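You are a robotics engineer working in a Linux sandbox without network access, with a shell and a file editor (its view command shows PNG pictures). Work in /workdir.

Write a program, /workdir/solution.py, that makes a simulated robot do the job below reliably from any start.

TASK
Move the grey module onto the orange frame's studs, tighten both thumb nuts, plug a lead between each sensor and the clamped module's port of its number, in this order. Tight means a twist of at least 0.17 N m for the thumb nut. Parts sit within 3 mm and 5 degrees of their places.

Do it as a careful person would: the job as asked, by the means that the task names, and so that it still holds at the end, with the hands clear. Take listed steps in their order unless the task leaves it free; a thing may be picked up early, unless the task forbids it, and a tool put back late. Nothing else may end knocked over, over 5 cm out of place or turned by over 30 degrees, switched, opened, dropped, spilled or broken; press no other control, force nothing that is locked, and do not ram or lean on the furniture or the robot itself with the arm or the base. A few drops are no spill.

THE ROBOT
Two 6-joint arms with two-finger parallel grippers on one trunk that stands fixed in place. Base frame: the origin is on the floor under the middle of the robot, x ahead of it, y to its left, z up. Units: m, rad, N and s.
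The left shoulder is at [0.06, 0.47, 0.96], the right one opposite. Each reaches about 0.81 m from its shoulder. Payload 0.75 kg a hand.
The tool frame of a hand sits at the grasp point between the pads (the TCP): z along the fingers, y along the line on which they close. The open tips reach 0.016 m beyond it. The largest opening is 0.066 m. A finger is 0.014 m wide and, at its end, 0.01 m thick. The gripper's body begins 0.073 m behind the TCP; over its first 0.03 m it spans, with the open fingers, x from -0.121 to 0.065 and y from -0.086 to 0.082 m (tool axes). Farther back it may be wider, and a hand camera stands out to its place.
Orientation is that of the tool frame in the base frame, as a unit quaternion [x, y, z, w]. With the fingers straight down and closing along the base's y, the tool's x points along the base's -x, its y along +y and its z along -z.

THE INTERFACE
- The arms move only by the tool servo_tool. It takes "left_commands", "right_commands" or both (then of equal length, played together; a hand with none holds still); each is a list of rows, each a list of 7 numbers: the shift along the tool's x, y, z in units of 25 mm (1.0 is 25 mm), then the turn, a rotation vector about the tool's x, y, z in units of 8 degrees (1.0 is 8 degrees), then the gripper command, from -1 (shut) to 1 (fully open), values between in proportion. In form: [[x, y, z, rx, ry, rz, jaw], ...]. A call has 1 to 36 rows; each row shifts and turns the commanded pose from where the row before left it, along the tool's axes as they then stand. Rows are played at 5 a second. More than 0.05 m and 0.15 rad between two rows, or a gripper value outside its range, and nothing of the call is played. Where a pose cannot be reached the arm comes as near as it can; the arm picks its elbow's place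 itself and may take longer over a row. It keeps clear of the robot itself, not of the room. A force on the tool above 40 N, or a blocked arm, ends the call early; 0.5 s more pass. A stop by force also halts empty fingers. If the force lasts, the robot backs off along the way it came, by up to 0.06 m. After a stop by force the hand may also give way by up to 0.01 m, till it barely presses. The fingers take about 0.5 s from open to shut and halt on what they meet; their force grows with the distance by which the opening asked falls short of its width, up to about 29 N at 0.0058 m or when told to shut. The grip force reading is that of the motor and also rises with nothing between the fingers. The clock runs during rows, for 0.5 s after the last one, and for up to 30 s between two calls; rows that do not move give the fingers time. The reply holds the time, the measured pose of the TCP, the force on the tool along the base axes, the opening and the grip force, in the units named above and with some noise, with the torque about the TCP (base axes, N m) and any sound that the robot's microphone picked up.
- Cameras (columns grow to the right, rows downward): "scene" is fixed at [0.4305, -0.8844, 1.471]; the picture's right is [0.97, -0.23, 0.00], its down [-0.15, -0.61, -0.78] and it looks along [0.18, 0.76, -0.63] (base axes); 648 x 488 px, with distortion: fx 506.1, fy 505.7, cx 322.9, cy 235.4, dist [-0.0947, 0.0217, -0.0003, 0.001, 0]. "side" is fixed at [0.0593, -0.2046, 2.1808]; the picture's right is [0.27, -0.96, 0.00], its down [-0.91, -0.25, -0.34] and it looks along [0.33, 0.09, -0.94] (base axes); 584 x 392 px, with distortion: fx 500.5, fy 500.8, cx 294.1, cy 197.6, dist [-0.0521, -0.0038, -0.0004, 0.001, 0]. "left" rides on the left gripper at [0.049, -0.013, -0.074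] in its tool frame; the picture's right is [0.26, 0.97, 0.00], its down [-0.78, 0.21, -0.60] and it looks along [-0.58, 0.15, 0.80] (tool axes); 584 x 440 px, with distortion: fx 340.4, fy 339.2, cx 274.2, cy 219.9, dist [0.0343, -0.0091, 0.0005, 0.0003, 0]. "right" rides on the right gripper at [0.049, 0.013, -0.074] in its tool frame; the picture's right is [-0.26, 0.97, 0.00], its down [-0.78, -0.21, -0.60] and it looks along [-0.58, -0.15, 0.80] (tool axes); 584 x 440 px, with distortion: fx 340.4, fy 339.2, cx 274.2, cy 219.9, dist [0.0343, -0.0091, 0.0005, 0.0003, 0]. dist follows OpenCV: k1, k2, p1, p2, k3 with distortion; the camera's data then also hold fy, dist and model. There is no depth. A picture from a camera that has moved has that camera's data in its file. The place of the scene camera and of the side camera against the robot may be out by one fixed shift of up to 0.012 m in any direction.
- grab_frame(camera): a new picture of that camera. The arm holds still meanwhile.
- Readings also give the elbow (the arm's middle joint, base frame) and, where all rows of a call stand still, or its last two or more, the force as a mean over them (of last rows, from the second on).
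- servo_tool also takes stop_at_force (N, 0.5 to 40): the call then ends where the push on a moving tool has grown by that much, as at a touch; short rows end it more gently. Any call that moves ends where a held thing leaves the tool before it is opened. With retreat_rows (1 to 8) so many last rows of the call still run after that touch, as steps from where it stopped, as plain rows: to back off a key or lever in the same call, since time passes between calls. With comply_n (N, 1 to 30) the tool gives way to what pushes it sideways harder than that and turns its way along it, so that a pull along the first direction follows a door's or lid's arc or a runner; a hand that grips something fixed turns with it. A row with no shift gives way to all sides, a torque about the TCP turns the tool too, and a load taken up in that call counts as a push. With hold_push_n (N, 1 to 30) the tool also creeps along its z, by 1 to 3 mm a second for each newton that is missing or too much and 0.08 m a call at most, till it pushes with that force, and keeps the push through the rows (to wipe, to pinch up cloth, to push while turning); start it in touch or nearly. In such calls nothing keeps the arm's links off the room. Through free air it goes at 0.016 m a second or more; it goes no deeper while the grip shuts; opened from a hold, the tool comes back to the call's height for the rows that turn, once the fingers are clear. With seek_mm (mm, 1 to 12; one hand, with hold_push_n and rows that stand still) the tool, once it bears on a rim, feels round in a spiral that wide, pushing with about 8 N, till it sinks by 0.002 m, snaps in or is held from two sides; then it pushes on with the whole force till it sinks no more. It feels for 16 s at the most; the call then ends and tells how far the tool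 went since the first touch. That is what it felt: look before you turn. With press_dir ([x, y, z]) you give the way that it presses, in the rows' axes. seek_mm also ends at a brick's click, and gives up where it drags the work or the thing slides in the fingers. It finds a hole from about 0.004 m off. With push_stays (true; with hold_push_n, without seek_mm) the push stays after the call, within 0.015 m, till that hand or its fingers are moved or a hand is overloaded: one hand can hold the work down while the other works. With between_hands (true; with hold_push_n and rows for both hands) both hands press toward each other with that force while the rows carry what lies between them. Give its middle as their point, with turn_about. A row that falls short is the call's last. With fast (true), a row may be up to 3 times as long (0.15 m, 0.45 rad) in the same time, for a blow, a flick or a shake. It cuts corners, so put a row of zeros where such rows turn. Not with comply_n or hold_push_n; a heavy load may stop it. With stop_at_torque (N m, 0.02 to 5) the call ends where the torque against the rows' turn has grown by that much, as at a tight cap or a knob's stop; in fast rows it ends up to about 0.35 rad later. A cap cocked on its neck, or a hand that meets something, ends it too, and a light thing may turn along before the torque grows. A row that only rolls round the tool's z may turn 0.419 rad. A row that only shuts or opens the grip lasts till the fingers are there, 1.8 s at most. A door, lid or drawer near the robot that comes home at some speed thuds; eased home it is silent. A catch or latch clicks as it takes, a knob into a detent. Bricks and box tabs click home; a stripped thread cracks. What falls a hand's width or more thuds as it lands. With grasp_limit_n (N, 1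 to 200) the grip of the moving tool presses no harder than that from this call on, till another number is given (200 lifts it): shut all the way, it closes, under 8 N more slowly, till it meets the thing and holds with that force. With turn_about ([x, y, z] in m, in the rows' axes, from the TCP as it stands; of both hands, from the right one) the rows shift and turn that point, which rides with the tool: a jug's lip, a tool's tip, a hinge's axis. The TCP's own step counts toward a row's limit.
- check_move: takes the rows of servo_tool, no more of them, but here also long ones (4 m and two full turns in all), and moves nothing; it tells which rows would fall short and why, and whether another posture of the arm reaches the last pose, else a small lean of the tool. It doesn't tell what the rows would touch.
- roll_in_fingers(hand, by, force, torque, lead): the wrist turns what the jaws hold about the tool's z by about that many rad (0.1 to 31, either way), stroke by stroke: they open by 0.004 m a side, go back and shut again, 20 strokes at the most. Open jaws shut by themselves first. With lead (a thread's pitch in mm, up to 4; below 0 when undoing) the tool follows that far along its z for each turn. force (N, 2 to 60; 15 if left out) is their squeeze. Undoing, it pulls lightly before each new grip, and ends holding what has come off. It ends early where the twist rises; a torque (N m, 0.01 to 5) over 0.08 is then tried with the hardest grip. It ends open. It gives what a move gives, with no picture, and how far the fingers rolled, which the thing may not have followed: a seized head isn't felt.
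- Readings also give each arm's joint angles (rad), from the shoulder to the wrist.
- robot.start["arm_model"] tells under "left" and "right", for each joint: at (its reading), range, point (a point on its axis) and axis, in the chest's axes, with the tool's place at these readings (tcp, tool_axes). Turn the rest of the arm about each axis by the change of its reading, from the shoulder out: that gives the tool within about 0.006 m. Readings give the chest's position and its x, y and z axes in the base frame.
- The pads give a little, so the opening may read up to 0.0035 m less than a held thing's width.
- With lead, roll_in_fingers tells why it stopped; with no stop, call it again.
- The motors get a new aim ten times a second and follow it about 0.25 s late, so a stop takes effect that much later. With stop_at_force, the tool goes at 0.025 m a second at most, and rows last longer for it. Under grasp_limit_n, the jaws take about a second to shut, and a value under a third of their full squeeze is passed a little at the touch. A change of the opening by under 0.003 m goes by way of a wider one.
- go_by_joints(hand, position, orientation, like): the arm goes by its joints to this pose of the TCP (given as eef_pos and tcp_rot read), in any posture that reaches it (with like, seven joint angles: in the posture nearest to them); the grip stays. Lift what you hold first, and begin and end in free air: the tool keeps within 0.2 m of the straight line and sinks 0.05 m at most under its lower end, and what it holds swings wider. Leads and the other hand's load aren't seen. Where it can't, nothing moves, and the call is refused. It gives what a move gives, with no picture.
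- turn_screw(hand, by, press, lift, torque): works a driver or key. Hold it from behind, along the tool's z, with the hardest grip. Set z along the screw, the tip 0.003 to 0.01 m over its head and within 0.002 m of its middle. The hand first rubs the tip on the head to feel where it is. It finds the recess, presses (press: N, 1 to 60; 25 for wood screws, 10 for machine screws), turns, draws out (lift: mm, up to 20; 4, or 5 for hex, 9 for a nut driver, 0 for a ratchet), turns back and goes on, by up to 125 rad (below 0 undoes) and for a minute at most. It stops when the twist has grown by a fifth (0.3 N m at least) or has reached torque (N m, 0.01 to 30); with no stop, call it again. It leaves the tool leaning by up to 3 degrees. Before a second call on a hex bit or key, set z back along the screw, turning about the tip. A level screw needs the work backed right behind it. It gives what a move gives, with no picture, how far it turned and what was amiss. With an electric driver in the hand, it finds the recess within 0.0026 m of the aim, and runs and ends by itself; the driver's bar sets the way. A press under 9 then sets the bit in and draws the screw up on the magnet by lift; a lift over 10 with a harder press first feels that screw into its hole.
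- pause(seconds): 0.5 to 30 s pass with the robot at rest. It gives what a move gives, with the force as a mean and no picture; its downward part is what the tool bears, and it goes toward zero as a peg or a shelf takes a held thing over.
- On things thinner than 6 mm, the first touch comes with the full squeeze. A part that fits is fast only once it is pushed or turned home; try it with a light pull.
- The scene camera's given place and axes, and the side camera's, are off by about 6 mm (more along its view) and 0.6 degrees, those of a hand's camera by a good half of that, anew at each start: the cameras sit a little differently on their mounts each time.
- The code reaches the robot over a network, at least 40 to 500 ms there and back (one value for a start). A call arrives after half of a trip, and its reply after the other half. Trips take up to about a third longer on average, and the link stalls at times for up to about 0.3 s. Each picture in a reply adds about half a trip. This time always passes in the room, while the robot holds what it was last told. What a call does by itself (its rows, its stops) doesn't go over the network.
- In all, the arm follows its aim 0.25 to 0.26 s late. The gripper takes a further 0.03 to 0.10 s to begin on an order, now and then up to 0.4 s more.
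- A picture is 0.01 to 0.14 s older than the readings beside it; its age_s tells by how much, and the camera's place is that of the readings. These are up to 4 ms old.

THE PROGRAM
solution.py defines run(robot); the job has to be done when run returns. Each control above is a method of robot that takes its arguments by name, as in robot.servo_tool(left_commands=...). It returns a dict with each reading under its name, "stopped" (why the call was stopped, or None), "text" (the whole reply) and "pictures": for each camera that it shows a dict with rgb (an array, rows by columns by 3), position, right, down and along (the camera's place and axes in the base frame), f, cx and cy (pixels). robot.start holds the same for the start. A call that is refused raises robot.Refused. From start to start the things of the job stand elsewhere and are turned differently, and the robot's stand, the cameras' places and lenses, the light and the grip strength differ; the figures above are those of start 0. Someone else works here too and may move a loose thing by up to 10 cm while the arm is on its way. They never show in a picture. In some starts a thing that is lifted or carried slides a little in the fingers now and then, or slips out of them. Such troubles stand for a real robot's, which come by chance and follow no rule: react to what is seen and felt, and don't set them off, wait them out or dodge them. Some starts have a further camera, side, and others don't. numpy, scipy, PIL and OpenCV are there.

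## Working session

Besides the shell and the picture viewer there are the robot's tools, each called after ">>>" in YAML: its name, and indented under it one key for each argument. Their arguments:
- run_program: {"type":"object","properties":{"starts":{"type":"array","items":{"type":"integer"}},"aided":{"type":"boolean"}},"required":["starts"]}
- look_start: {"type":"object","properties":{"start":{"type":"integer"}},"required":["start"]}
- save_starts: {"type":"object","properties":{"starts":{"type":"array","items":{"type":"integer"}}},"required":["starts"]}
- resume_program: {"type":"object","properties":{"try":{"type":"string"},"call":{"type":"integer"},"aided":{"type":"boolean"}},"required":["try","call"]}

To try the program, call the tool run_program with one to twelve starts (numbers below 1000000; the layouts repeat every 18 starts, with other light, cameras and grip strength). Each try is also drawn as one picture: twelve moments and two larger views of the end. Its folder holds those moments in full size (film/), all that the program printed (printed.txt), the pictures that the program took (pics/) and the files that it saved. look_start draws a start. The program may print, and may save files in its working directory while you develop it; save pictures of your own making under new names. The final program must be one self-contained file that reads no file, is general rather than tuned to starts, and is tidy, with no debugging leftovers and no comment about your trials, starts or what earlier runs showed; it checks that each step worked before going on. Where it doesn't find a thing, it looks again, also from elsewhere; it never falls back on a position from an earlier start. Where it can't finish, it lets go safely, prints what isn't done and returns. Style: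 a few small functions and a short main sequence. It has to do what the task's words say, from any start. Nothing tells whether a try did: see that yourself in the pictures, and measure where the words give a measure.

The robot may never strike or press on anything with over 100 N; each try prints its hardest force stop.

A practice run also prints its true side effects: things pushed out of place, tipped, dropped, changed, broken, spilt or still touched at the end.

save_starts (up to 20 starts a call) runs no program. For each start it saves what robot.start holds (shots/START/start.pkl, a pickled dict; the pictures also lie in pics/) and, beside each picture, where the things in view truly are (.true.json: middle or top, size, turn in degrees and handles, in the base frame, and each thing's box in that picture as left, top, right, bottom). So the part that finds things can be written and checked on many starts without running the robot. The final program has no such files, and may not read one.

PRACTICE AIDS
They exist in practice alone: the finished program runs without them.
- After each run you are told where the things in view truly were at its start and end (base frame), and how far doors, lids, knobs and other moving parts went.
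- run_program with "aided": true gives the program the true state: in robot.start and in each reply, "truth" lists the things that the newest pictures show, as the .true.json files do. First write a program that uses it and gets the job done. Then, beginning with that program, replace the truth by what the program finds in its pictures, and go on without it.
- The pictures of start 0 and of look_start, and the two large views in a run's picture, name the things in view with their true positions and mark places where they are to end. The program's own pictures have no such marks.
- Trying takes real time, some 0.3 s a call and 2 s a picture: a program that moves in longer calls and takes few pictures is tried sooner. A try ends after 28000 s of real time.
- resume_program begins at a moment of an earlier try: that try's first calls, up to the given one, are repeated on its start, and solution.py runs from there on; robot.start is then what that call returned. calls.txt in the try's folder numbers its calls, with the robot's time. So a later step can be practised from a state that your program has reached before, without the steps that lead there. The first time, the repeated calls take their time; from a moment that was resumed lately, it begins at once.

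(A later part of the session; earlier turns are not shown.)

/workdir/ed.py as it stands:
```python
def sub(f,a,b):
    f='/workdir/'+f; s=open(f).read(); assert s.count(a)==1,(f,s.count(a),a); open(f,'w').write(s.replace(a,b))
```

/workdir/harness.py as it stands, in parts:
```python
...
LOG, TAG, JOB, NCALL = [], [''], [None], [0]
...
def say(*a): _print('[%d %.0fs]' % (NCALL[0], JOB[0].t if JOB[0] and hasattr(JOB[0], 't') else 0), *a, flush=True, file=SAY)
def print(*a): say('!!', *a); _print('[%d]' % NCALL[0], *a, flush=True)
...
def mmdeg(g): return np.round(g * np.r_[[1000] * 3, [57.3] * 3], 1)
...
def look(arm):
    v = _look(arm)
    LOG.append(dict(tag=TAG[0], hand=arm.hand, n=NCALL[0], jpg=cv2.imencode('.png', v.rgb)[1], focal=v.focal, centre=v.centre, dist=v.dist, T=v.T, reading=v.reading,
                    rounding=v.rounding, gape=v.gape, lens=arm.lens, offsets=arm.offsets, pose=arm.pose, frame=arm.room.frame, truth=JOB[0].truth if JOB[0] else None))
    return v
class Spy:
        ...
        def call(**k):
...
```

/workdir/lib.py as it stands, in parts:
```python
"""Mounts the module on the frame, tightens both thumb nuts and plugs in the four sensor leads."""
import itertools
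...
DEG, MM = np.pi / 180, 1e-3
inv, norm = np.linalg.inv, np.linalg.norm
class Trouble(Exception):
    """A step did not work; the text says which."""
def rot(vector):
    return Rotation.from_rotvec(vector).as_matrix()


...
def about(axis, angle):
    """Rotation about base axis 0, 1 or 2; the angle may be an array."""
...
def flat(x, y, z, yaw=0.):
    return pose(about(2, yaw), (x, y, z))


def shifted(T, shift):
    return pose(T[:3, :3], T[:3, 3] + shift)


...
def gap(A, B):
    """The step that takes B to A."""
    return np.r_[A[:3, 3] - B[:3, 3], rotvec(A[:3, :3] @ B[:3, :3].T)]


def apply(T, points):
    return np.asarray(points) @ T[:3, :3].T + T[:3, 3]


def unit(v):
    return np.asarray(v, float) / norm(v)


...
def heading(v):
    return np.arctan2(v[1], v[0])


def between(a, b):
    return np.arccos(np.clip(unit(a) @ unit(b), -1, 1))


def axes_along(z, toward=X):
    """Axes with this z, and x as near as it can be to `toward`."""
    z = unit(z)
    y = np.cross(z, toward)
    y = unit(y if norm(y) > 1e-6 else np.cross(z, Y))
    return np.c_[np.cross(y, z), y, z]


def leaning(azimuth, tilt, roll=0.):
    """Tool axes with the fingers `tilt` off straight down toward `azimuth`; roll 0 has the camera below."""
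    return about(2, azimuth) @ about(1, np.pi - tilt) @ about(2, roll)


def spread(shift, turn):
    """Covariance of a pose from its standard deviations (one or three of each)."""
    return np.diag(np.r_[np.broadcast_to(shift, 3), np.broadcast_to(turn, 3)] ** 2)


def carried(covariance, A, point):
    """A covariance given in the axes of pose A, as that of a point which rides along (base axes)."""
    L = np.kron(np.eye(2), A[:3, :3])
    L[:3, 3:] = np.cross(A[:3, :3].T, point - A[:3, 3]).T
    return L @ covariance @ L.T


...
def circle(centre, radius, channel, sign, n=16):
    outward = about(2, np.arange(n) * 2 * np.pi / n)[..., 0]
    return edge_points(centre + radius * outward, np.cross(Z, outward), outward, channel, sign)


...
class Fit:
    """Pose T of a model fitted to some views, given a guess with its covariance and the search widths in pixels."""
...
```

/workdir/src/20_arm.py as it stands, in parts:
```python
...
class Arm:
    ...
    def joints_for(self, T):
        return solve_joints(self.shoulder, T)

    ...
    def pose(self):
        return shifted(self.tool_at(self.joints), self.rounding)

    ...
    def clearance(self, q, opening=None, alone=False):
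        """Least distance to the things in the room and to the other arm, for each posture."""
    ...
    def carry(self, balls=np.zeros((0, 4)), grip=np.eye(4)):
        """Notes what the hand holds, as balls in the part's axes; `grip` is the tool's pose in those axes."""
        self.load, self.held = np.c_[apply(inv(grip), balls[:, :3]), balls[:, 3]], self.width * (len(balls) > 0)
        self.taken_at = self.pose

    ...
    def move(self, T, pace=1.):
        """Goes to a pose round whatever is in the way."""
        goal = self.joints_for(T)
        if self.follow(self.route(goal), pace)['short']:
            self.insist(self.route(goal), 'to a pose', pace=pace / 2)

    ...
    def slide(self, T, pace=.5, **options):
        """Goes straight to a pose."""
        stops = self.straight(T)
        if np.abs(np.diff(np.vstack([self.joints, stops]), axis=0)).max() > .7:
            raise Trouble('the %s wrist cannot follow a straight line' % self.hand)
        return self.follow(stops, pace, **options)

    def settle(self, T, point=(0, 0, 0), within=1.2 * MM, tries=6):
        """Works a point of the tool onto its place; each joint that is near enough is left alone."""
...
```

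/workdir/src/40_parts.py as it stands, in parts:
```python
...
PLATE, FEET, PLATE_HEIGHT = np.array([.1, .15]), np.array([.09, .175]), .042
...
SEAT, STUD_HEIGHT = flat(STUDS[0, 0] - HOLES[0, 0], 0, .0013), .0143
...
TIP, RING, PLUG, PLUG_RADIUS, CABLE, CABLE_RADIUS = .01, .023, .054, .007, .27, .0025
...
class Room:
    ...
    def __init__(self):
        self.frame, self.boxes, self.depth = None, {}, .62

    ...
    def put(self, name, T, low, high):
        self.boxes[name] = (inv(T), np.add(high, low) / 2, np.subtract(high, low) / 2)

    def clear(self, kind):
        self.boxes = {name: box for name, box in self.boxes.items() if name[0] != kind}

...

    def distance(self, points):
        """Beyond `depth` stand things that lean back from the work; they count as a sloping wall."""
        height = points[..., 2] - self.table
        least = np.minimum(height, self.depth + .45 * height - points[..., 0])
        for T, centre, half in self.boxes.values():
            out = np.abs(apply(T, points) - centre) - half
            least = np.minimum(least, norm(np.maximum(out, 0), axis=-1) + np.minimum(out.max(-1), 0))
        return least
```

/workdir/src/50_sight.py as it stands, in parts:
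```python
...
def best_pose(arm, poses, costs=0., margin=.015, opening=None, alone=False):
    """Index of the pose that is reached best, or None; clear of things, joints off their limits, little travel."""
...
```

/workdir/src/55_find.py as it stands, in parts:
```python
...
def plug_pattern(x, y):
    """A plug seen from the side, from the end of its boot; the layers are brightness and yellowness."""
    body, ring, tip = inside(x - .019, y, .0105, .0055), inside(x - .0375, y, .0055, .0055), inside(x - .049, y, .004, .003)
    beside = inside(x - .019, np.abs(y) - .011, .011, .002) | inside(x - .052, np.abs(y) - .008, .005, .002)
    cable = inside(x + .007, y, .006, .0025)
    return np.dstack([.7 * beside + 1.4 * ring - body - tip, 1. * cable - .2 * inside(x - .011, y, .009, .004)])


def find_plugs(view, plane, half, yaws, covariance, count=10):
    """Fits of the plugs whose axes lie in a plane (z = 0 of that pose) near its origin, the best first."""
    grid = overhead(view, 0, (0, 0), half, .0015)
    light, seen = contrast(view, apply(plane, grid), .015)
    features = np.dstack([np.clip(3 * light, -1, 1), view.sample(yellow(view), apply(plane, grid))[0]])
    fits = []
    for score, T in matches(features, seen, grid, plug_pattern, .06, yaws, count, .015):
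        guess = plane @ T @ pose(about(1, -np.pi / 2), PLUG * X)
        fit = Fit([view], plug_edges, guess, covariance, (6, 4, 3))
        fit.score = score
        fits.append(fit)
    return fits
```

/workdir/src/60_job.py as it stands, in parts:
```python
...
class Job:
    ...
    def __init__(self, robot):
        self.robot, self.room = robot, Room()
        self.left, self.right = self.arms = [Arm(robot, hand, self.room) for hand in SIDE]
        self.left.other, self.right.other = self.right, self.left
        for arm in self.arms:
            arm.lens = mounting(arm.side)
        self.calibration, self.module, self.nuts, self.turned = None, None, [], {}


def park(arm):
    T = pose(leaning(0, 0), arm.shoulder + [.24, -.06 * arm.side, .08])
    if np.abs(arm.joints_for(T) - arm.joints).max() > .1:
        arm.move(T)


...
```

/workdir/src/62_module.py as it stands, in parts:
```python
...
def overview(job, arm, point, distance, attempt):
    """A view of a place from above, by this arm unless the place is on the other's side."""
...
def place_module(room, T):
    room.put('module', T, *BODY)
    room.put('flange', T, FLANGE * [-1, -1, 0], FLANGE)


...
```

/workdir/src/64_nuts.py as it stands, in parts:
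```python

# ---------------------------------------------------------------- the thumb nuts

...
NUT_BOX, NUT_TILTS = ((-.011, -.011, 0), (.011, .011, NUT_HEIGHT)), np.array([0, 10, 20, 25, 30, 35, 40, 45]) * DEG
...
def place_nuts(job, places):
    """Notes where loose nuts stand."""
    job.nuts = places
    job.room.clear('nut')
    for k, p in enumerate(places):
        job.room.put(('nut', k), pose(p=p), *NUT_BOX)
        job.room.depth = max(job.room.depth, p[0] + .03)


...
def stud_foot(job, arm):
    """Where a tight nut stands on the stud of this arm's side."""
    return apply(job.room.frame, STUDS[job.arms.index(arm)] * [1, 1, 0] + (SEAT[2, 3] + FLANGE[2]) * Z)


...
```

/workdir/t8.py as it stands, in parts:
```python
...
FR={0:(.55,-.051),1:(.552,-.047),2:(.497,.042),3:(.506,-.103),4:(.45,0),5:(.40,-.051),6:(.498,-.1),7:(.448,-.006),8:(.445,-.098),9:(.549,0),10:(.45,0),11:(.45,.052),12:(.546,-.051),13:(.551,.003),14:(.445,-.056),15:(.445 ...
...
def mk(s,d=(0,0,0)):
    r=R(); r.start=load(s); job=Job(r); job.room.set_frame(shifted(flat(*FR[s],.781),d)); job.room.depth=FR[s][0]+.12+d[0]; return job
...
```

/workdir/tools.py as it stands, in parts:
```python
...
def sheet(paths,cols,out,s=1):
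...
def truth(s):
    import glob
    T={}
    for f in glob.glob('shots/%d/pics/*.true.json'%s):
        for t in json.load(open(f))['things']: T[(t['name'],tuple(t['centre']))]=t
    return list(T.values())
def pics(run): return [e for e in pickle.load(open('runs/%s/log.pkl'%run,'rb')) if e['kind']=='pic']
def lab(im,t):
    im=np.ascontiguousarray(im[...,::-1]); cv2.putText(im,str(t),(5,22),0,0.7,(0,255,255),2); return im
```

View /workdir/v/a.png

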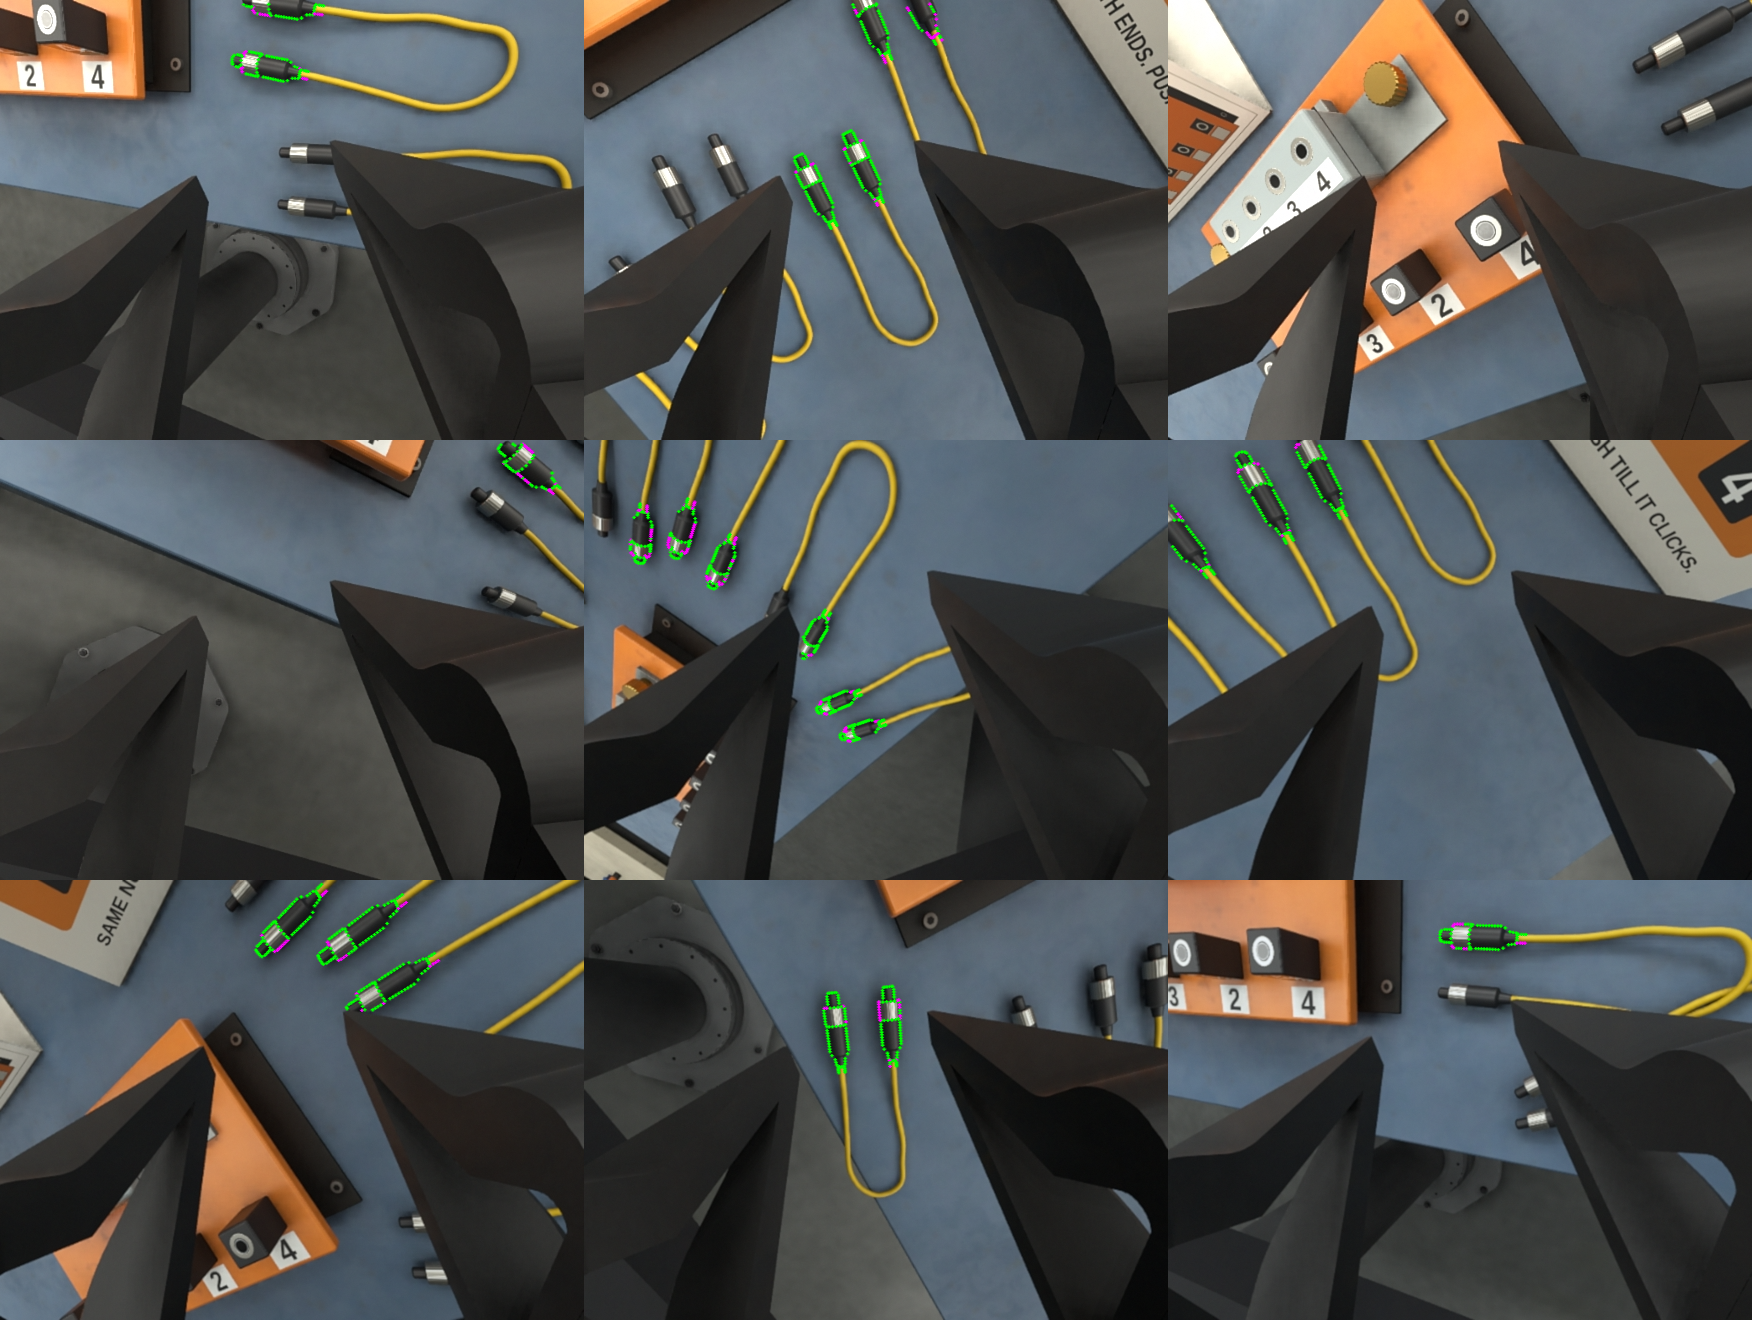

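```bash
cd /workdir && python3 - <<'E'
from tools import *
ims=[]
for r in ['005_start0','005_start17']:
    P=pics(r)
    ims+=[lab(e['pic']['rgb'][20:440,60:500],k) for k,e in enumerate(P) if k in (11,15,18,24)]
    for k in (15,18,21,24):
        print([(t['centre'],t['tilt']) for t in P[k]['truth'] if t['name']=='lead plug' and t['centre'][2]>.76])
sheet(ims,4,'v/a.png')
E
```

```text
[([0.478, -0.292, 1.104], 90), ([0.516, -0.365, 0.848], 15)]
[([0.453, -0.146, 1.079], 5), ([0.478, -0.103, 0.874], 7)]
[([0.462, -0.19, 0.939], 40), ([0.429, -0.113, 0.761], 45)]
[([0.46, -0.19, 0.935], 41), ([0.429, -0.113, 0.761], 45)]
[([0.449, -0.385, 1.101], 89), ([0.453, -0.43, 0.84], 13)]
[([0.605, -0.265, 1.097], 31), ([0.683, -0.307, 0.881], 1)]
[([0.604, -0.264, 1.096], 31), ([0.687, -0.309, 0.88], 3)]
[([0.603, -0.263, 1.094], 32), ([0.681, -0.307, 0.876], 2)]
```

View /workdir/v/a.png

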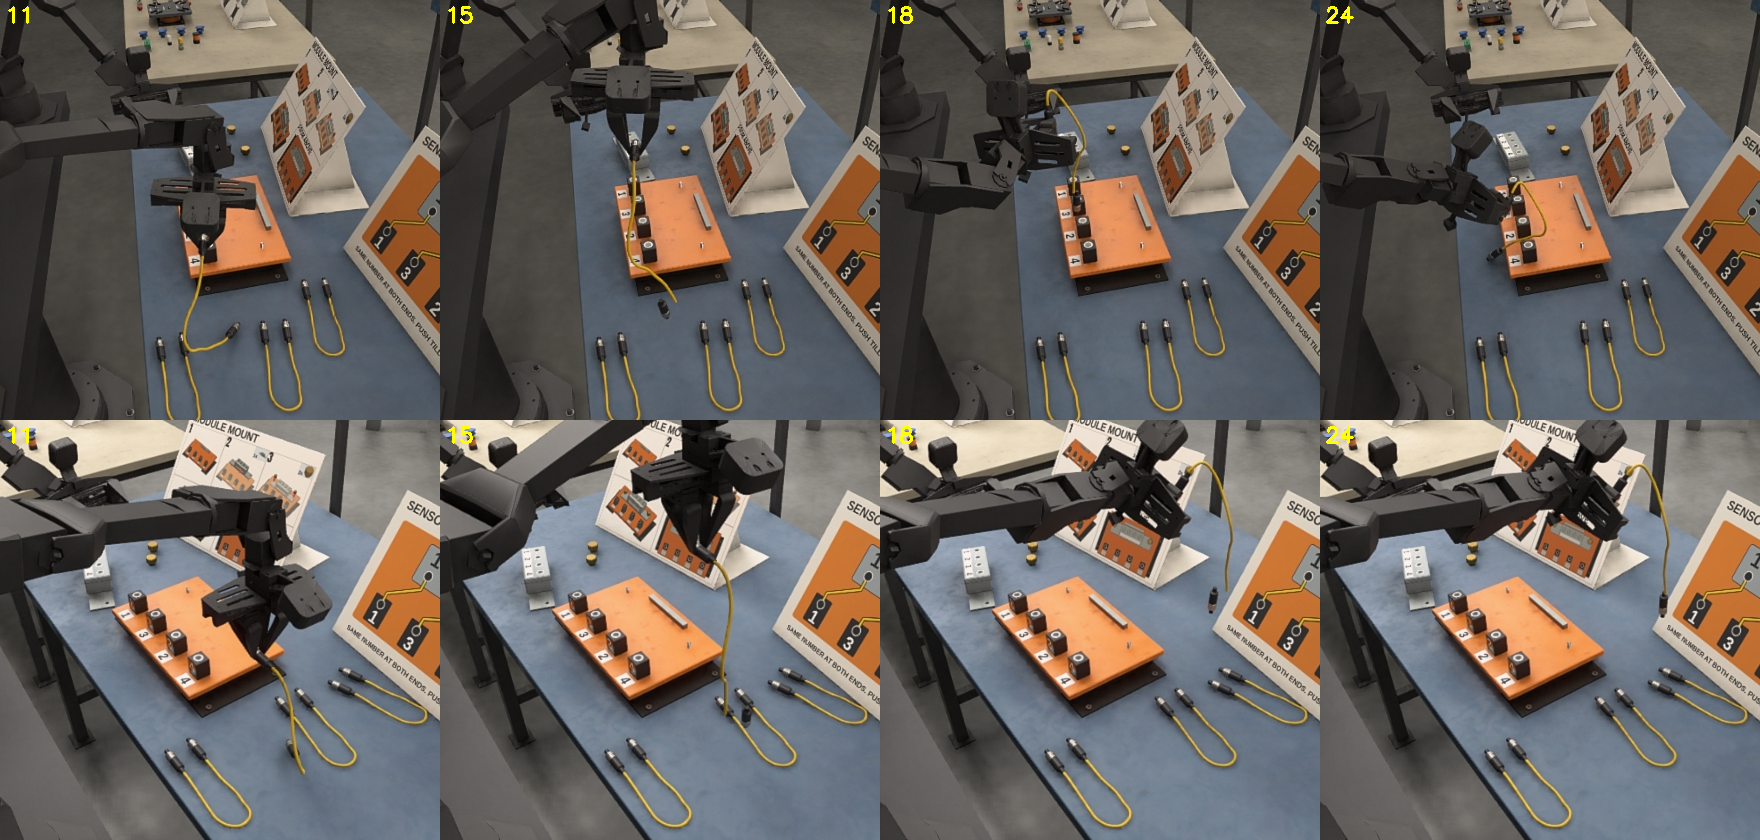

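```bash
cd /workdir && python3 - <<'E'
from t8 import *
im=np.full((3*420,6*300,3),255,np.uint8)
for s in range(18):
    T=truth(s); f=np.array(FR[s]); o=np.array([s%6*300,s//6*420])
    def px(p): return tuple(np.int32(o+[(p[0]-.2)*370,(.5-p[1])*370]))
    def poly(P,c): cv2.polylines(im,[np.int32([px(p) for p in P])],True,c,1)
    poly([f+np.array(c)*PLATE for c in ((1,1),(1,-1),(-1,-1),(-1,1))],(0,128,255)); cv2.putText(im,str(s),tuple(o+[5,20]),0,.6,(0,0,0),1)
    for t in T:
        if s==0 and t['name'] in('wiring chart','leaflet'): print(t)
        if t['name']=='sensor lead': poly(t['corners'],(0,200,200))
        elif t['name']=='lead plug': cv2.circle(im,px(t['centre']),3,(0,0,0),-1)
        elif t['name']=='thumb nut': cv2.circle(im,px(t['centre']),4,(0,150,150),-1)
        elif 'corners' in t: poly(t['corners'],(255,0,0))
        elif 'size' in t:
            R=about(2,np.radians(t['yaw'])); poly([t['centre']+R@(np.array([a,b,0])*t['size']/2) for a,b in ((1,1),(1,-1),(-1,-1),(-1,1))],(255,0,0))
cv2.imwrite('v/a.png',im)
E
```

```text
(no output)
```

View /workdir/v/a.png

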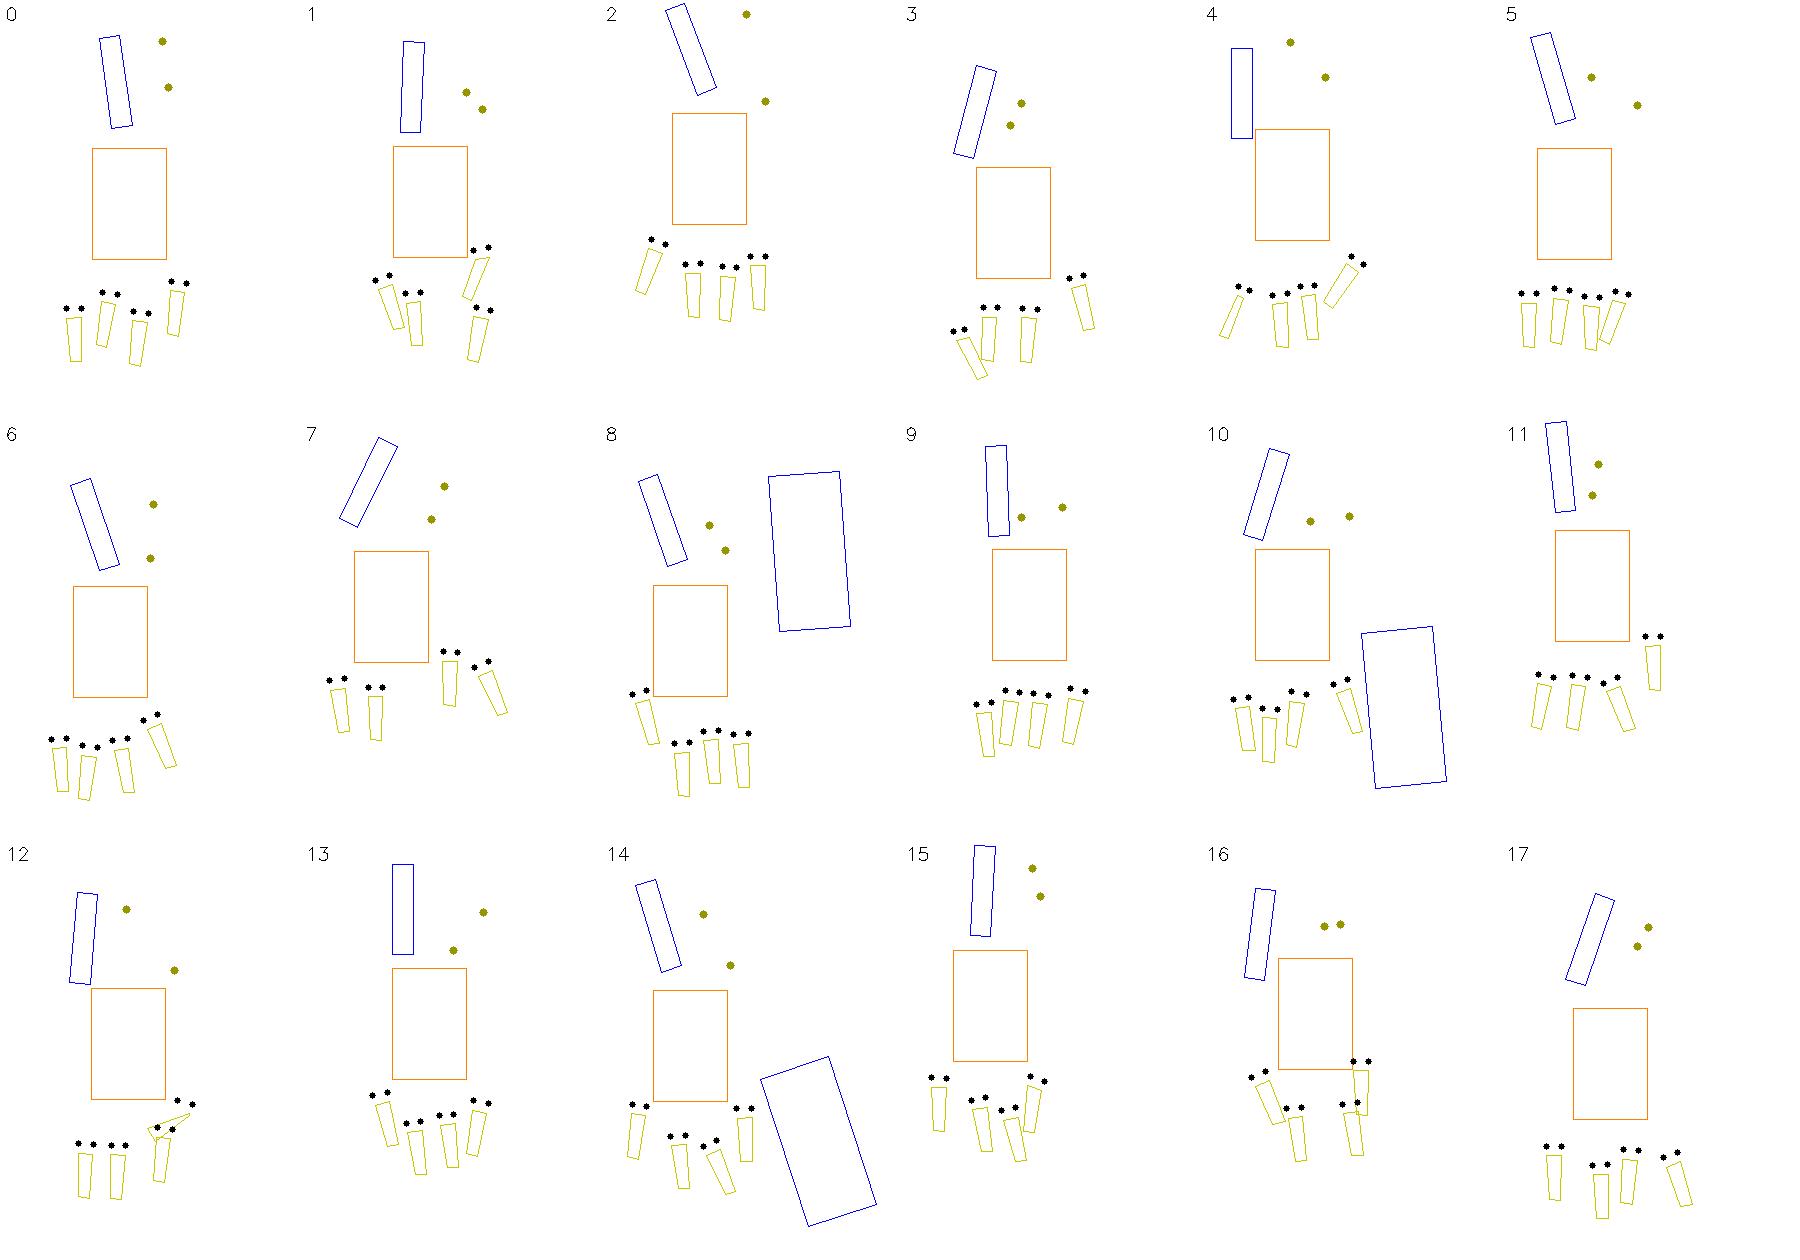

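```bash
cd /workdir && python3 - <<'E'
from ed import sub
sub('src/40_parts.py',"self.frame, self.boxes, self.depth = None, {}, .62","self.frame, self.boxes, self.depth, self.bays = None, {}, .62, {}")
sub('src/40_parts.py','''    def distance(self, points):
        """Beyond `depth` stand things that lean back from the work; they count as a sloping wall."""
        height = points[..., 2] - self.table
        least = np.minimum(height, self.depth + .45 * height - points[..., 0])
''','''    def open_up(self, p):
        """Notes that a loose part lies here, so the table is free that far."""
        self.bays[round(p[1], 1)] = max(self.bays.get(round(p[1], 1), 0), p[0] + .03)

    def distance(self, points):
        """Beyond `depth` stand things that lean back from the work; they count as a sloping wall."""
        height, depth = points[..., 2] - self.table, self.depth
        for y, x in self.bays.items():
            depth = np.maximum(depth, x - np.maximum(np.abs(points[..., 1] - y) - .12, 0))
        least = np.minimum(height, depth + .45 * height - points[..., 0])
''')
sub('src/64_nuts.py',"job.room.depth = max(job.room.depth, p[0] + .03)","job.room.open_up(p)")
sub('src/55_find.py','''        fit = Fit([view], plug_edges, guess, covariance, (6, 4, 3))
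        fit.score = score
        fits.append(fit)
    return fits
''','''        pixel = norm(guess[:3, 3] - view.T[:3, 3]) / view.focal[0]
        if score > .1:
            fits.append(Fit([view], plug_edges, guess, covariance, np.maximum(np.array([6, 4, 2.5, 1.5]) * MM / pixel, (6, 4, 3, 3))))
    return [fit for fit in fits if fit.share > .58 and fit.support > 36]
''')
sub('src/55_find.py','near its origin, the best first.','near its origin.')
sub('src/60_job.py',"self.calibration, self.module, self.nuts, self.turned = None, None, [], {}","self.calibration, self.module, self.nuts, self.turned, self.plugs = None, None, [], {}, []")
E
cat > src/66_leads.py <<'E'


# ---------------------------------------------------------------- taking a lead from the table

PLUG_BALLS = np.array([(0, 0, .004, .004), (0, 0, .016, .0075), (0, 0, .03, .007), (0, 0, .042, .007)])
PLUG_BOX, PLUG_OPENING = ((-.0065, -.0065, 0), (.0065, .0065, .046)), .03
HOLD, STUB, DROOP = .033, .04, .035  # where the pads take a plug; cable left under a pinch; the cable's bending radius


def middle(plug):
    return apply(plug, HOLD * Z)


def place_plugs(job, plugs):
    """Notes where loose plugs lie."""
    job.plugs = plugs
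    job.room.clear('loose')
    for k, plug in enumerate(plugs):
        job.room.put(('loose', k), plug, *PLUG_BOX)
        job.room.open_up(middle(plug))


def lying_plugs(job, view, point, half):
    """Notes the plugs that a view shows lying on the table or the plate near a point, and gives them."""
    fits, plugs = [], []
    for z in (job.room.table, job.room.frame[2, 3]):
        near_plate = (np.abs(apply(inv(job.room.frame), point)[:2]) < PLATE + half - .1).all()
        if z == job.room.table or near_plate:
            found = find_plugs(view, flat(*point[:2], z + PLUG_RADIUS), half, np.arange(0, 360, 10) * DEG,
                               spread([.004, .004, .0015], [.05, .05, .15]))
            fits += [fit for fit in found if -.004 < job.room.distance(middle(fit.T), skip='loose') < .016]
    for fit in sorted(fits, key=lambda fit: -fit.support):
        if all(norm(middle(fit.T) - middle(plug)) > .012 for plug in plugs):
            plugs.append(fit.T)
    place_plugs(job, plugs + [old for old in job.plugs if all(norm(middle(old) - middle(new)) > .02 for new in plugs)])
    return plugs


def lying_grip(job, plug):
    """The best pose (cost, pose) of the right hand to take a lying plug with, or None."""
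    arm, plugs, poses, costs = job.right, job.plugs, [], []
    for skew, way, tilt, roll in itertools.product((0, 15, -15, 30, -30, 42, -42), (0, 180), range(0, 56, 9), (0, 180)):
        R = leaning(heading(plug[:3, 2]) + (skew + way) * DEG, tilt * DEG, roll * DEG)
        reach = .0163 - (.0052 - .0049 * np.sin(tilt * DEG)) / np.cos(tilt * DEG)
        poses.append(pose(R, middle(plug) - R @ [.0027, 0, reach - .004 * np.sin(tilt * DEG)]))
        costs.append(1.5 * (skew * DEG) ** 2 + .6 * (tilt * DEG) ** 2)
    place_plugs(job, [other for other in plugs if other is not plug])
    qs = np.array([[arm.joints_for(shifted(T, lift * Z)) for T in poses] for lift in (.004, .025, .05)])
    free = np.min([arm.clearance(q, PLUG_OPENING, True) for q in qs], 0)
    place_plugs(job, plugs)
    slack = arm.slack(qs).min(0)
    costs = costs + 4 * np.maximum(.25 - slack, 0) + 100 * np.maximum(.005 - free, 0)
    costs[(slack < .04) | (free < .002) | (np.abs(qs[0] - qs[2]).max(1) > .8)] = np.inf
    return (costs.min(), poses[costs.argmin()]) if np.isfinite(costs.min()) else None


def locate_plug(job):
    """A loose plug that the right hand can take, and the pose to take it with."""
    arm, frame = job.right, job.room.frame[:3, 3]
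    around = ((-.1, -.24), (.03, -.26), (.15, -.19), (-.02, -.38), (-.16, -.08), (-.03, 0), (.14, -.36), (-.16, .1), (0, .24))
    points = [*map(middle, job.plugs), *(frame + (x, y, -PLATE_HEIGHT) for x, y in around * 2)]
    for attempt, point in enumerate(points):
        place_plugs(job, [plug for plug in job.plugs if norm(middle(plug) - point) > .01])
        plugs = lying_plugs(job, overview(job, arm, point, .22, attempt), point, .2)
        choices = [(grip[0] + 5 * norm(middle(plug) - point), plug, grip[1]) for plug in plugs if (grip := lying_grip(job, plug))]
        say('plugs', [(middle(p) * 1000).round().tolist() for p in plugs], [round(c[0], 2) for c in choices])  #DEV
        if choices:
            return min(choices, key=lambda choice: choice[0])[1:]
    raise Trouble('no loose lead is to be seen')


def plug_in_view(view, guess, covariance):
    """Fit of a plug near a guessed pose."""
    starts = [guess @ pose(p=.005 * step) for step in (0 * Z, X, -X, Y, -Y, Z, -Z)]
    return max((Fit([view], plug_edges, guess, covariance, (12, 8, 6, 4, 3), T) for T in starts), key=lambda fit: fit.support)


def pick_lead(job):
    """Takes a lying plug into the right hand; gives the grip."""
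    arm = job.right
    plug, T = locate_plug(job)
    park(job.left)
    arm.grip(PLUG_OPENING)
    arm.move(shifted(T, .045 * Z))
    arm.settle(shifted(T, .03 * Z), within=2 * MM, tries=3)
    fit = plug_in_view(look(arm), plug, spread([.003, .003, .0015], [.03, .03, .08]))
    say('plug seen', mmdeg(gap(fit.T, plug)), int(fit.support), round(fit.share, 2), 'tilt', round(between(T[:3, 2], -Z) / DEG))  #DEV
    place_plugs(job, [other for other in job.plugs if norm(middle(other) - middle(plug)) > .045])
    if fit.share < .5:
        raise Trouble('the plug is no longer where it was')
    T = shifted(T, (middle(fit.T) - middle(plug)) * [1, 1, .5])
    arm.slide(shifted(T, .003 * Z))
    if arm.settle(T, within=1.5 * MM, tries=5) < 4 * MM:
        arm.grip(0., grasp_limit_n=200)
    if abs(arm.width - 2 * PLUG_RADIUS) > .003:
        raise Trouble('the right hand missed the plug')
    axis = arm.pose[:3, :3].T @ plug[:3, 2] * [1, 0, 1]
    grip = inv(pose(axes_along(axis, Y), apply(inv(arm.pose), middle(fit.T)) * [1, 0, 1]) @ pose(p=-HOLD * Z))
    arm.carry(PLUG_BALLS, grip)
    arm.slide(shifted(arm.pose, .05 * Z))
    return grip


# ---------------------------------------------------------------- passing a lead from hand to hand

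PLUG_TILT, PINCH_TILT = 68 * DEG, 68 * DEG


def plug_grip(azimuth):
    """Pose of the tool that holds an upright plug, from the plug's tip."""
    R = leaning(azimuth, PLUG_TILT)
    return pose(R, HOLD * Z - R @ [.0027, 0, .006])


def cable_grip(azimuth):
    """Pose of the tool that pinches the cable over an upright plug, from the plug's tip."""
    R = leaning(azimuth, PINCH_TILT, np.pi)
    return pose(R, (PLUG + STUB) * Z - R @ [.0027, 0, .003])


def hanging_end(root, way, length):
    """Where the tip of a plug comes to hang from this length of cable, which leaves a point in the given way."""
    bend = DROOP * (1 + way[2])
    return root + bend * way * [1, 1, 0] / max(norm(way[:2]), .3) - (length - bend + PLUG) * Z


def passing_spot(job):
    """A place over the plate where both hands reach a hanging lead."""
    x, y, z = job.room.frame[:3, 3]
    return np.array([min(x - .03, .47), np.clip(y, -.04, .02), z + .16])


def hold_up(job, grip, tip):
    """Holds a lead by one plug so that the tip of the other hangs at a point; gives the point."""
    arm, poses, costs = job.right, [], []
    for turn, tilt, roll in itertools.product((0, 20, -20, 40), (55, 70, 85), range(0, 360, 45)):
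        R = leaning(heading(tip - arm.shoulder) + turn * DEG, tilt * DEG, roll * DEG)
        plug = pose(R) @ inv(grip)
        poses.append(pose(R, tip - hanging_end(apply(plug, PLUG * Z), plug[:3, 2], CABLE)))
        costs.append(plug[2, 2] - unit(R[:, 2] * [1, 1, 0]) @ plug[:3, 2] + .005 * abs(turn))
    k = best_pose(arm, poses, np.array(costs))
    if k is None:
        raise Trouble('the right hand cannot hold the lead up')
    return poses[k]


def find_hanging(arm, near, half):
    """Pose of a plug that hangs near a point, once it has stopped swinging; or None."""
    before = None
    for _ in range(8):
        view = look(arm)
        toward = unit((view.T[:3, 3] - near) * [1, 1, 0])
        fits = [fit for depth in np.linspace(-half, half, 5) * .6 for fit in find_plugs(
            view, pose(axes_along(toward, -Z), near + PLUG * Z + depth * toward), half + .06, np.arange(-40, 41, 10) * DEG,
            spread(.012, .25), 3)]
        plug = max(fits, key=lambda fit: fit.support).T if fits else None
        say('hanging', arm.hand, [(int(f.support), round(f.share, 2)) for f in fits], None if plug is None else ((plug[:3, 3] - near) * 1000, plug[:3, 2], plug_truth(plug)))  #DEV
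        if plug is None and before is None:
            return None
        if plug is not None and before is not None and norm(middle(plug) - middle(before)) < .003:
            return plug
        before = plug
        arm.call('pause', seconds=1.3)
    return None


def catch(arm, near, grip, opening, looks):
    """Shuts a hand on a hanging plug whose tip is near a point, or on its cable. The grip is that on an upright plug."""
    back, plug = -unit(grip[:3, 2] * [1, 1, 0]), pose(p=near)
    arm.grip(opening)
    for k, (distance, rise, half) in enumerate(looks):
        (arm.slide if k else arm.move)(shifted(grip, plug[:3, 3] + distance * back + rise * Z))
        plug = find_hanging(arm, plug[:3, 3], half)
        if plug is None:
            raise Trouble('the %s camera does not see the hanging plug' % arm.hand)
    lean = rot(np.cross(Z, plug[:3, 2]) * (.5 if arm.hand == 'left' else 1))
    T = pose(lean, apply(plug, PLUG * Z) - lean @ Z * PLUG if arm.hand == 'left' else plug[:3, 3]) @ grip
    arm.slide(shifted(T, .035 * back))
    arm.slide(T)
    arm.settle(T, within=2 * MM, tries=3)
    look(arm)  #DEV
    arm.grip(0., grasp_limit_n=200)
    say('caught', arm.hand, arm.width)  #DEV
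    return inv(pose(lean, plug[:3, 3])) @ arm.pose


def held_plug(arm, grip):
    """The grip on a plug as the hand's own camera shows it."""
    view, guess = look(arm), arm.pose @ inv(grip)
    centred = pose(axes_along(inv(grip)[:3, 2] * [1, 0, 1], Y), inv(grip)[:3, 3] * [1, 0, 1])
    guess = arm.pose @ centred
    fit = plug_in_view(view, guess, carried(spread([.004, .0007, .004], [.015, .15, .015]), arm.pose, guess[:3, 3]))
    say('held plug', mmdeg(gap(inv(arm.pose) @ fit.T, centred)), int(fit.support), round(fit.share, 2), arm.width, plug_truth(fit.T))  #DEV
    return inv(fit.T) @ arm.pose
E
python3 - <<'E'
from ed import sub
sub('src/40_parts.py',"def distance(self, points):","def distance(self, points, skip=None):")
sub('src/40_parts.py',"""        for T, centre, half in self.boxes.values():
            out""","""        for T, centre, half in (box for name, box in self.boxes.items() if name[0] != skip):
            out""")
E
cat >> harness.py <<'E'
def plug_truth(T):
    P = [t for t in JOB[0].truth or [] if t['name'] == 'lead plug' and norm(t['centre'] - apply(T, .027 * Z)) < .04]
    return [('true', np.round((t['centre'] - apply(T, .027 * Z)) * 1000, 1), t['tilt'], 'est', round(between(T[:3, 2], Z) / DEG)) for t in P]
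def film(job, n=1, cam='scene'):
    r = job.robot.grab_frame(camera=cam); say('film', [(t['centre'], t['tilt']) for t in job.truth or [] if t['name'] == 'lead plug' and t['centre'][2] > .76])
E
cat > t21.py <<'E'
from t8 import *
for s in range(18):
    job=mk(s,(.005,0,0)); place_module(job.room,job.room.frame@SEAT); job.room.put(('stud',1),pose(p=stud_foot(job,job.right)),*NUT_BOX)
    T=truth(s); P=[]
    for t in T:
        if t['name']=='sensor lead':
            for c in t['corners']:
                if c[2]>.7455:
                    m=min((np.array(p['centre']) for p in T if p['name']=='lead plug'),key=lambda p:norm(p-c)); a=unit((c-m)*[1,1,0])
                    P.append(pose(axes_along(a,Z),m-.027*a+[.005,0,-.001]))
    P.sort(key=lambda p:p[0,3]); place_plugs(job,P); out=[]
    for p in P:
        g=lying_grip(job,p); out.append('   --   ' if g is None else '%.1f/%2d/%2d'%(g[0],between(g[1][:3,2],-Z)/DEG,abs(np.arcsin(g[1][:3,1]@p[:3,2]))/DEG))
    print('%2d'%s,*out)
E
python3 t21.py
```

```text
 0 0.0/ 0/ 0 0.0/ 0/ 0 0.0/ 0/ 0 0.0/ 0/ 0 0.0/ 0/ 0 0.0/ 8/ 0 0.8/36/29 1.4/45/30
 1 0.0/ 0/ 0 0.0/ 0/ 0 0.0/ 0/ 0 0.0/ 0/ 0    --    0.7/36/29    --    1.4/36/30
 2 0.0/ 0/ 0 0.0/ 0/ 0 0.0/ 0/ 0 0.0/ 0/ 0 0.0/ 0/ 0 0.0/ 8/ 0 0.5/27/29 1.0/36/29
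 3 0.9/ 0/42 0.3/ 0/15 0.6/ 0/30 0.6/ 8/30 0.0/ 0/ 0 0.0/ 0/ 0 0.0/ 0/ 0 0.0/ 0/ 0 1.2/36/29    --   
 4 0.4/ 0/14 0.5/ 0/30 0.4/ 8/29 0.0/ 0/ 0 0.0/ 0/ 0 0.2/ 0/14 0.0/ 0/ 0 0.1/27/ 0 0.2/26/15
 5 0.0/ 8/ 0 0.0/ 0/ 0 0.0/ 0/ 0 0.0/ 0/ 0 0.0/ 0/ 0 0.0/ 0/ 0 0.0/ 0/ 0 0.0/ 0/ 0 0.0/ 0/ 0 0.1/18/ 0
 6 0.0/ 0/ 0 0.0/ 0/ 0 0.0/ 0/ 0 0.0/ 0/ 0 0.0/ 0/ 0 0.0/ 0/ 0 0.0/ 8/ 0 0.6/26/29
 7 0.0/ 0/ 0 0.0/ 0/ 0 0.0/ 0/ 0 0.0/ 0/ 0    --    1.0/36/29    --       --   
 8 0.0/ 0/ 0    --    0.0/ 0/ 0 0.0/ 0/ 0 0.0/ 0/ 0 0.0/ 0/ 0 0.0/ 0/ 0 0.3/18/15
 9 0.0/ 0/ 0 0.0/ 0/ 0 0.0/ 0/ 0 0.0/ 0/ 0 0.0/ 0/ 0 0.2/26/ 0 0.8/36/29 1.4/45/30
10 0.0/ 0/ 0 0.0/ 0/ 0 0.0/ 0/ 0 0.0/ 0/ 0 0.0/ 0/ 0 0.0/ 0/ 0 0.1/ 8/15 0.9/27/42
11 0.0/ 0/ 0 0.0/ 0/ 0 0.0/ 0/ 0 0.0/ 0/ 0 0.0/ 0/ 0 0.0/ 0/ 0 1.0/36/15 1.5/45/29
12 0.0/ 0/ 0 0.0/ 0/ 0 0.0/ 0/ 0 0.0/ 0/ 0    --       --       --       --    2.0/54/29 2.0/54/30
13 0.0/ 0/ 0 0.0/ 0/ 0 0.0/ 0/ 0 0.0/ 0/ 0 0.1/ 8/ 0 0.5/27/15 1.0/36/29 1.6/45/30
14 0.0/ 0/ 0 0.0/ 0/ 0 0.0/ 0/ 0 0.0/ 0/ 0 0.0/ 0/ 0 0.0/ 0/ 0 0.0/ 8/ 0 0.5/18/29
15 0.0/ 0/ 0 0.0/ 0/ 0 0.0/ 0/ 0 0.0/ 0/ 0 0.0/ 0/ 0 0.0/ 0/ 0 0.1/18/ 0 0.2/26/ 0
16 0.0/ 0/ 0 0.1/ 8/15 0.0/ 0/ 0 0.0/ 0/ 0 0.2/18/15    --    0.8/36/30    --   
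17 0.0/ 0/ 0 0.0/ 0/ 0 0.0/ 0/ 0 0.0/ 0/ 0 0.0/ 0/ 0 0.0/ 0/ 0 0.6/26/30 1.3/36/30
```

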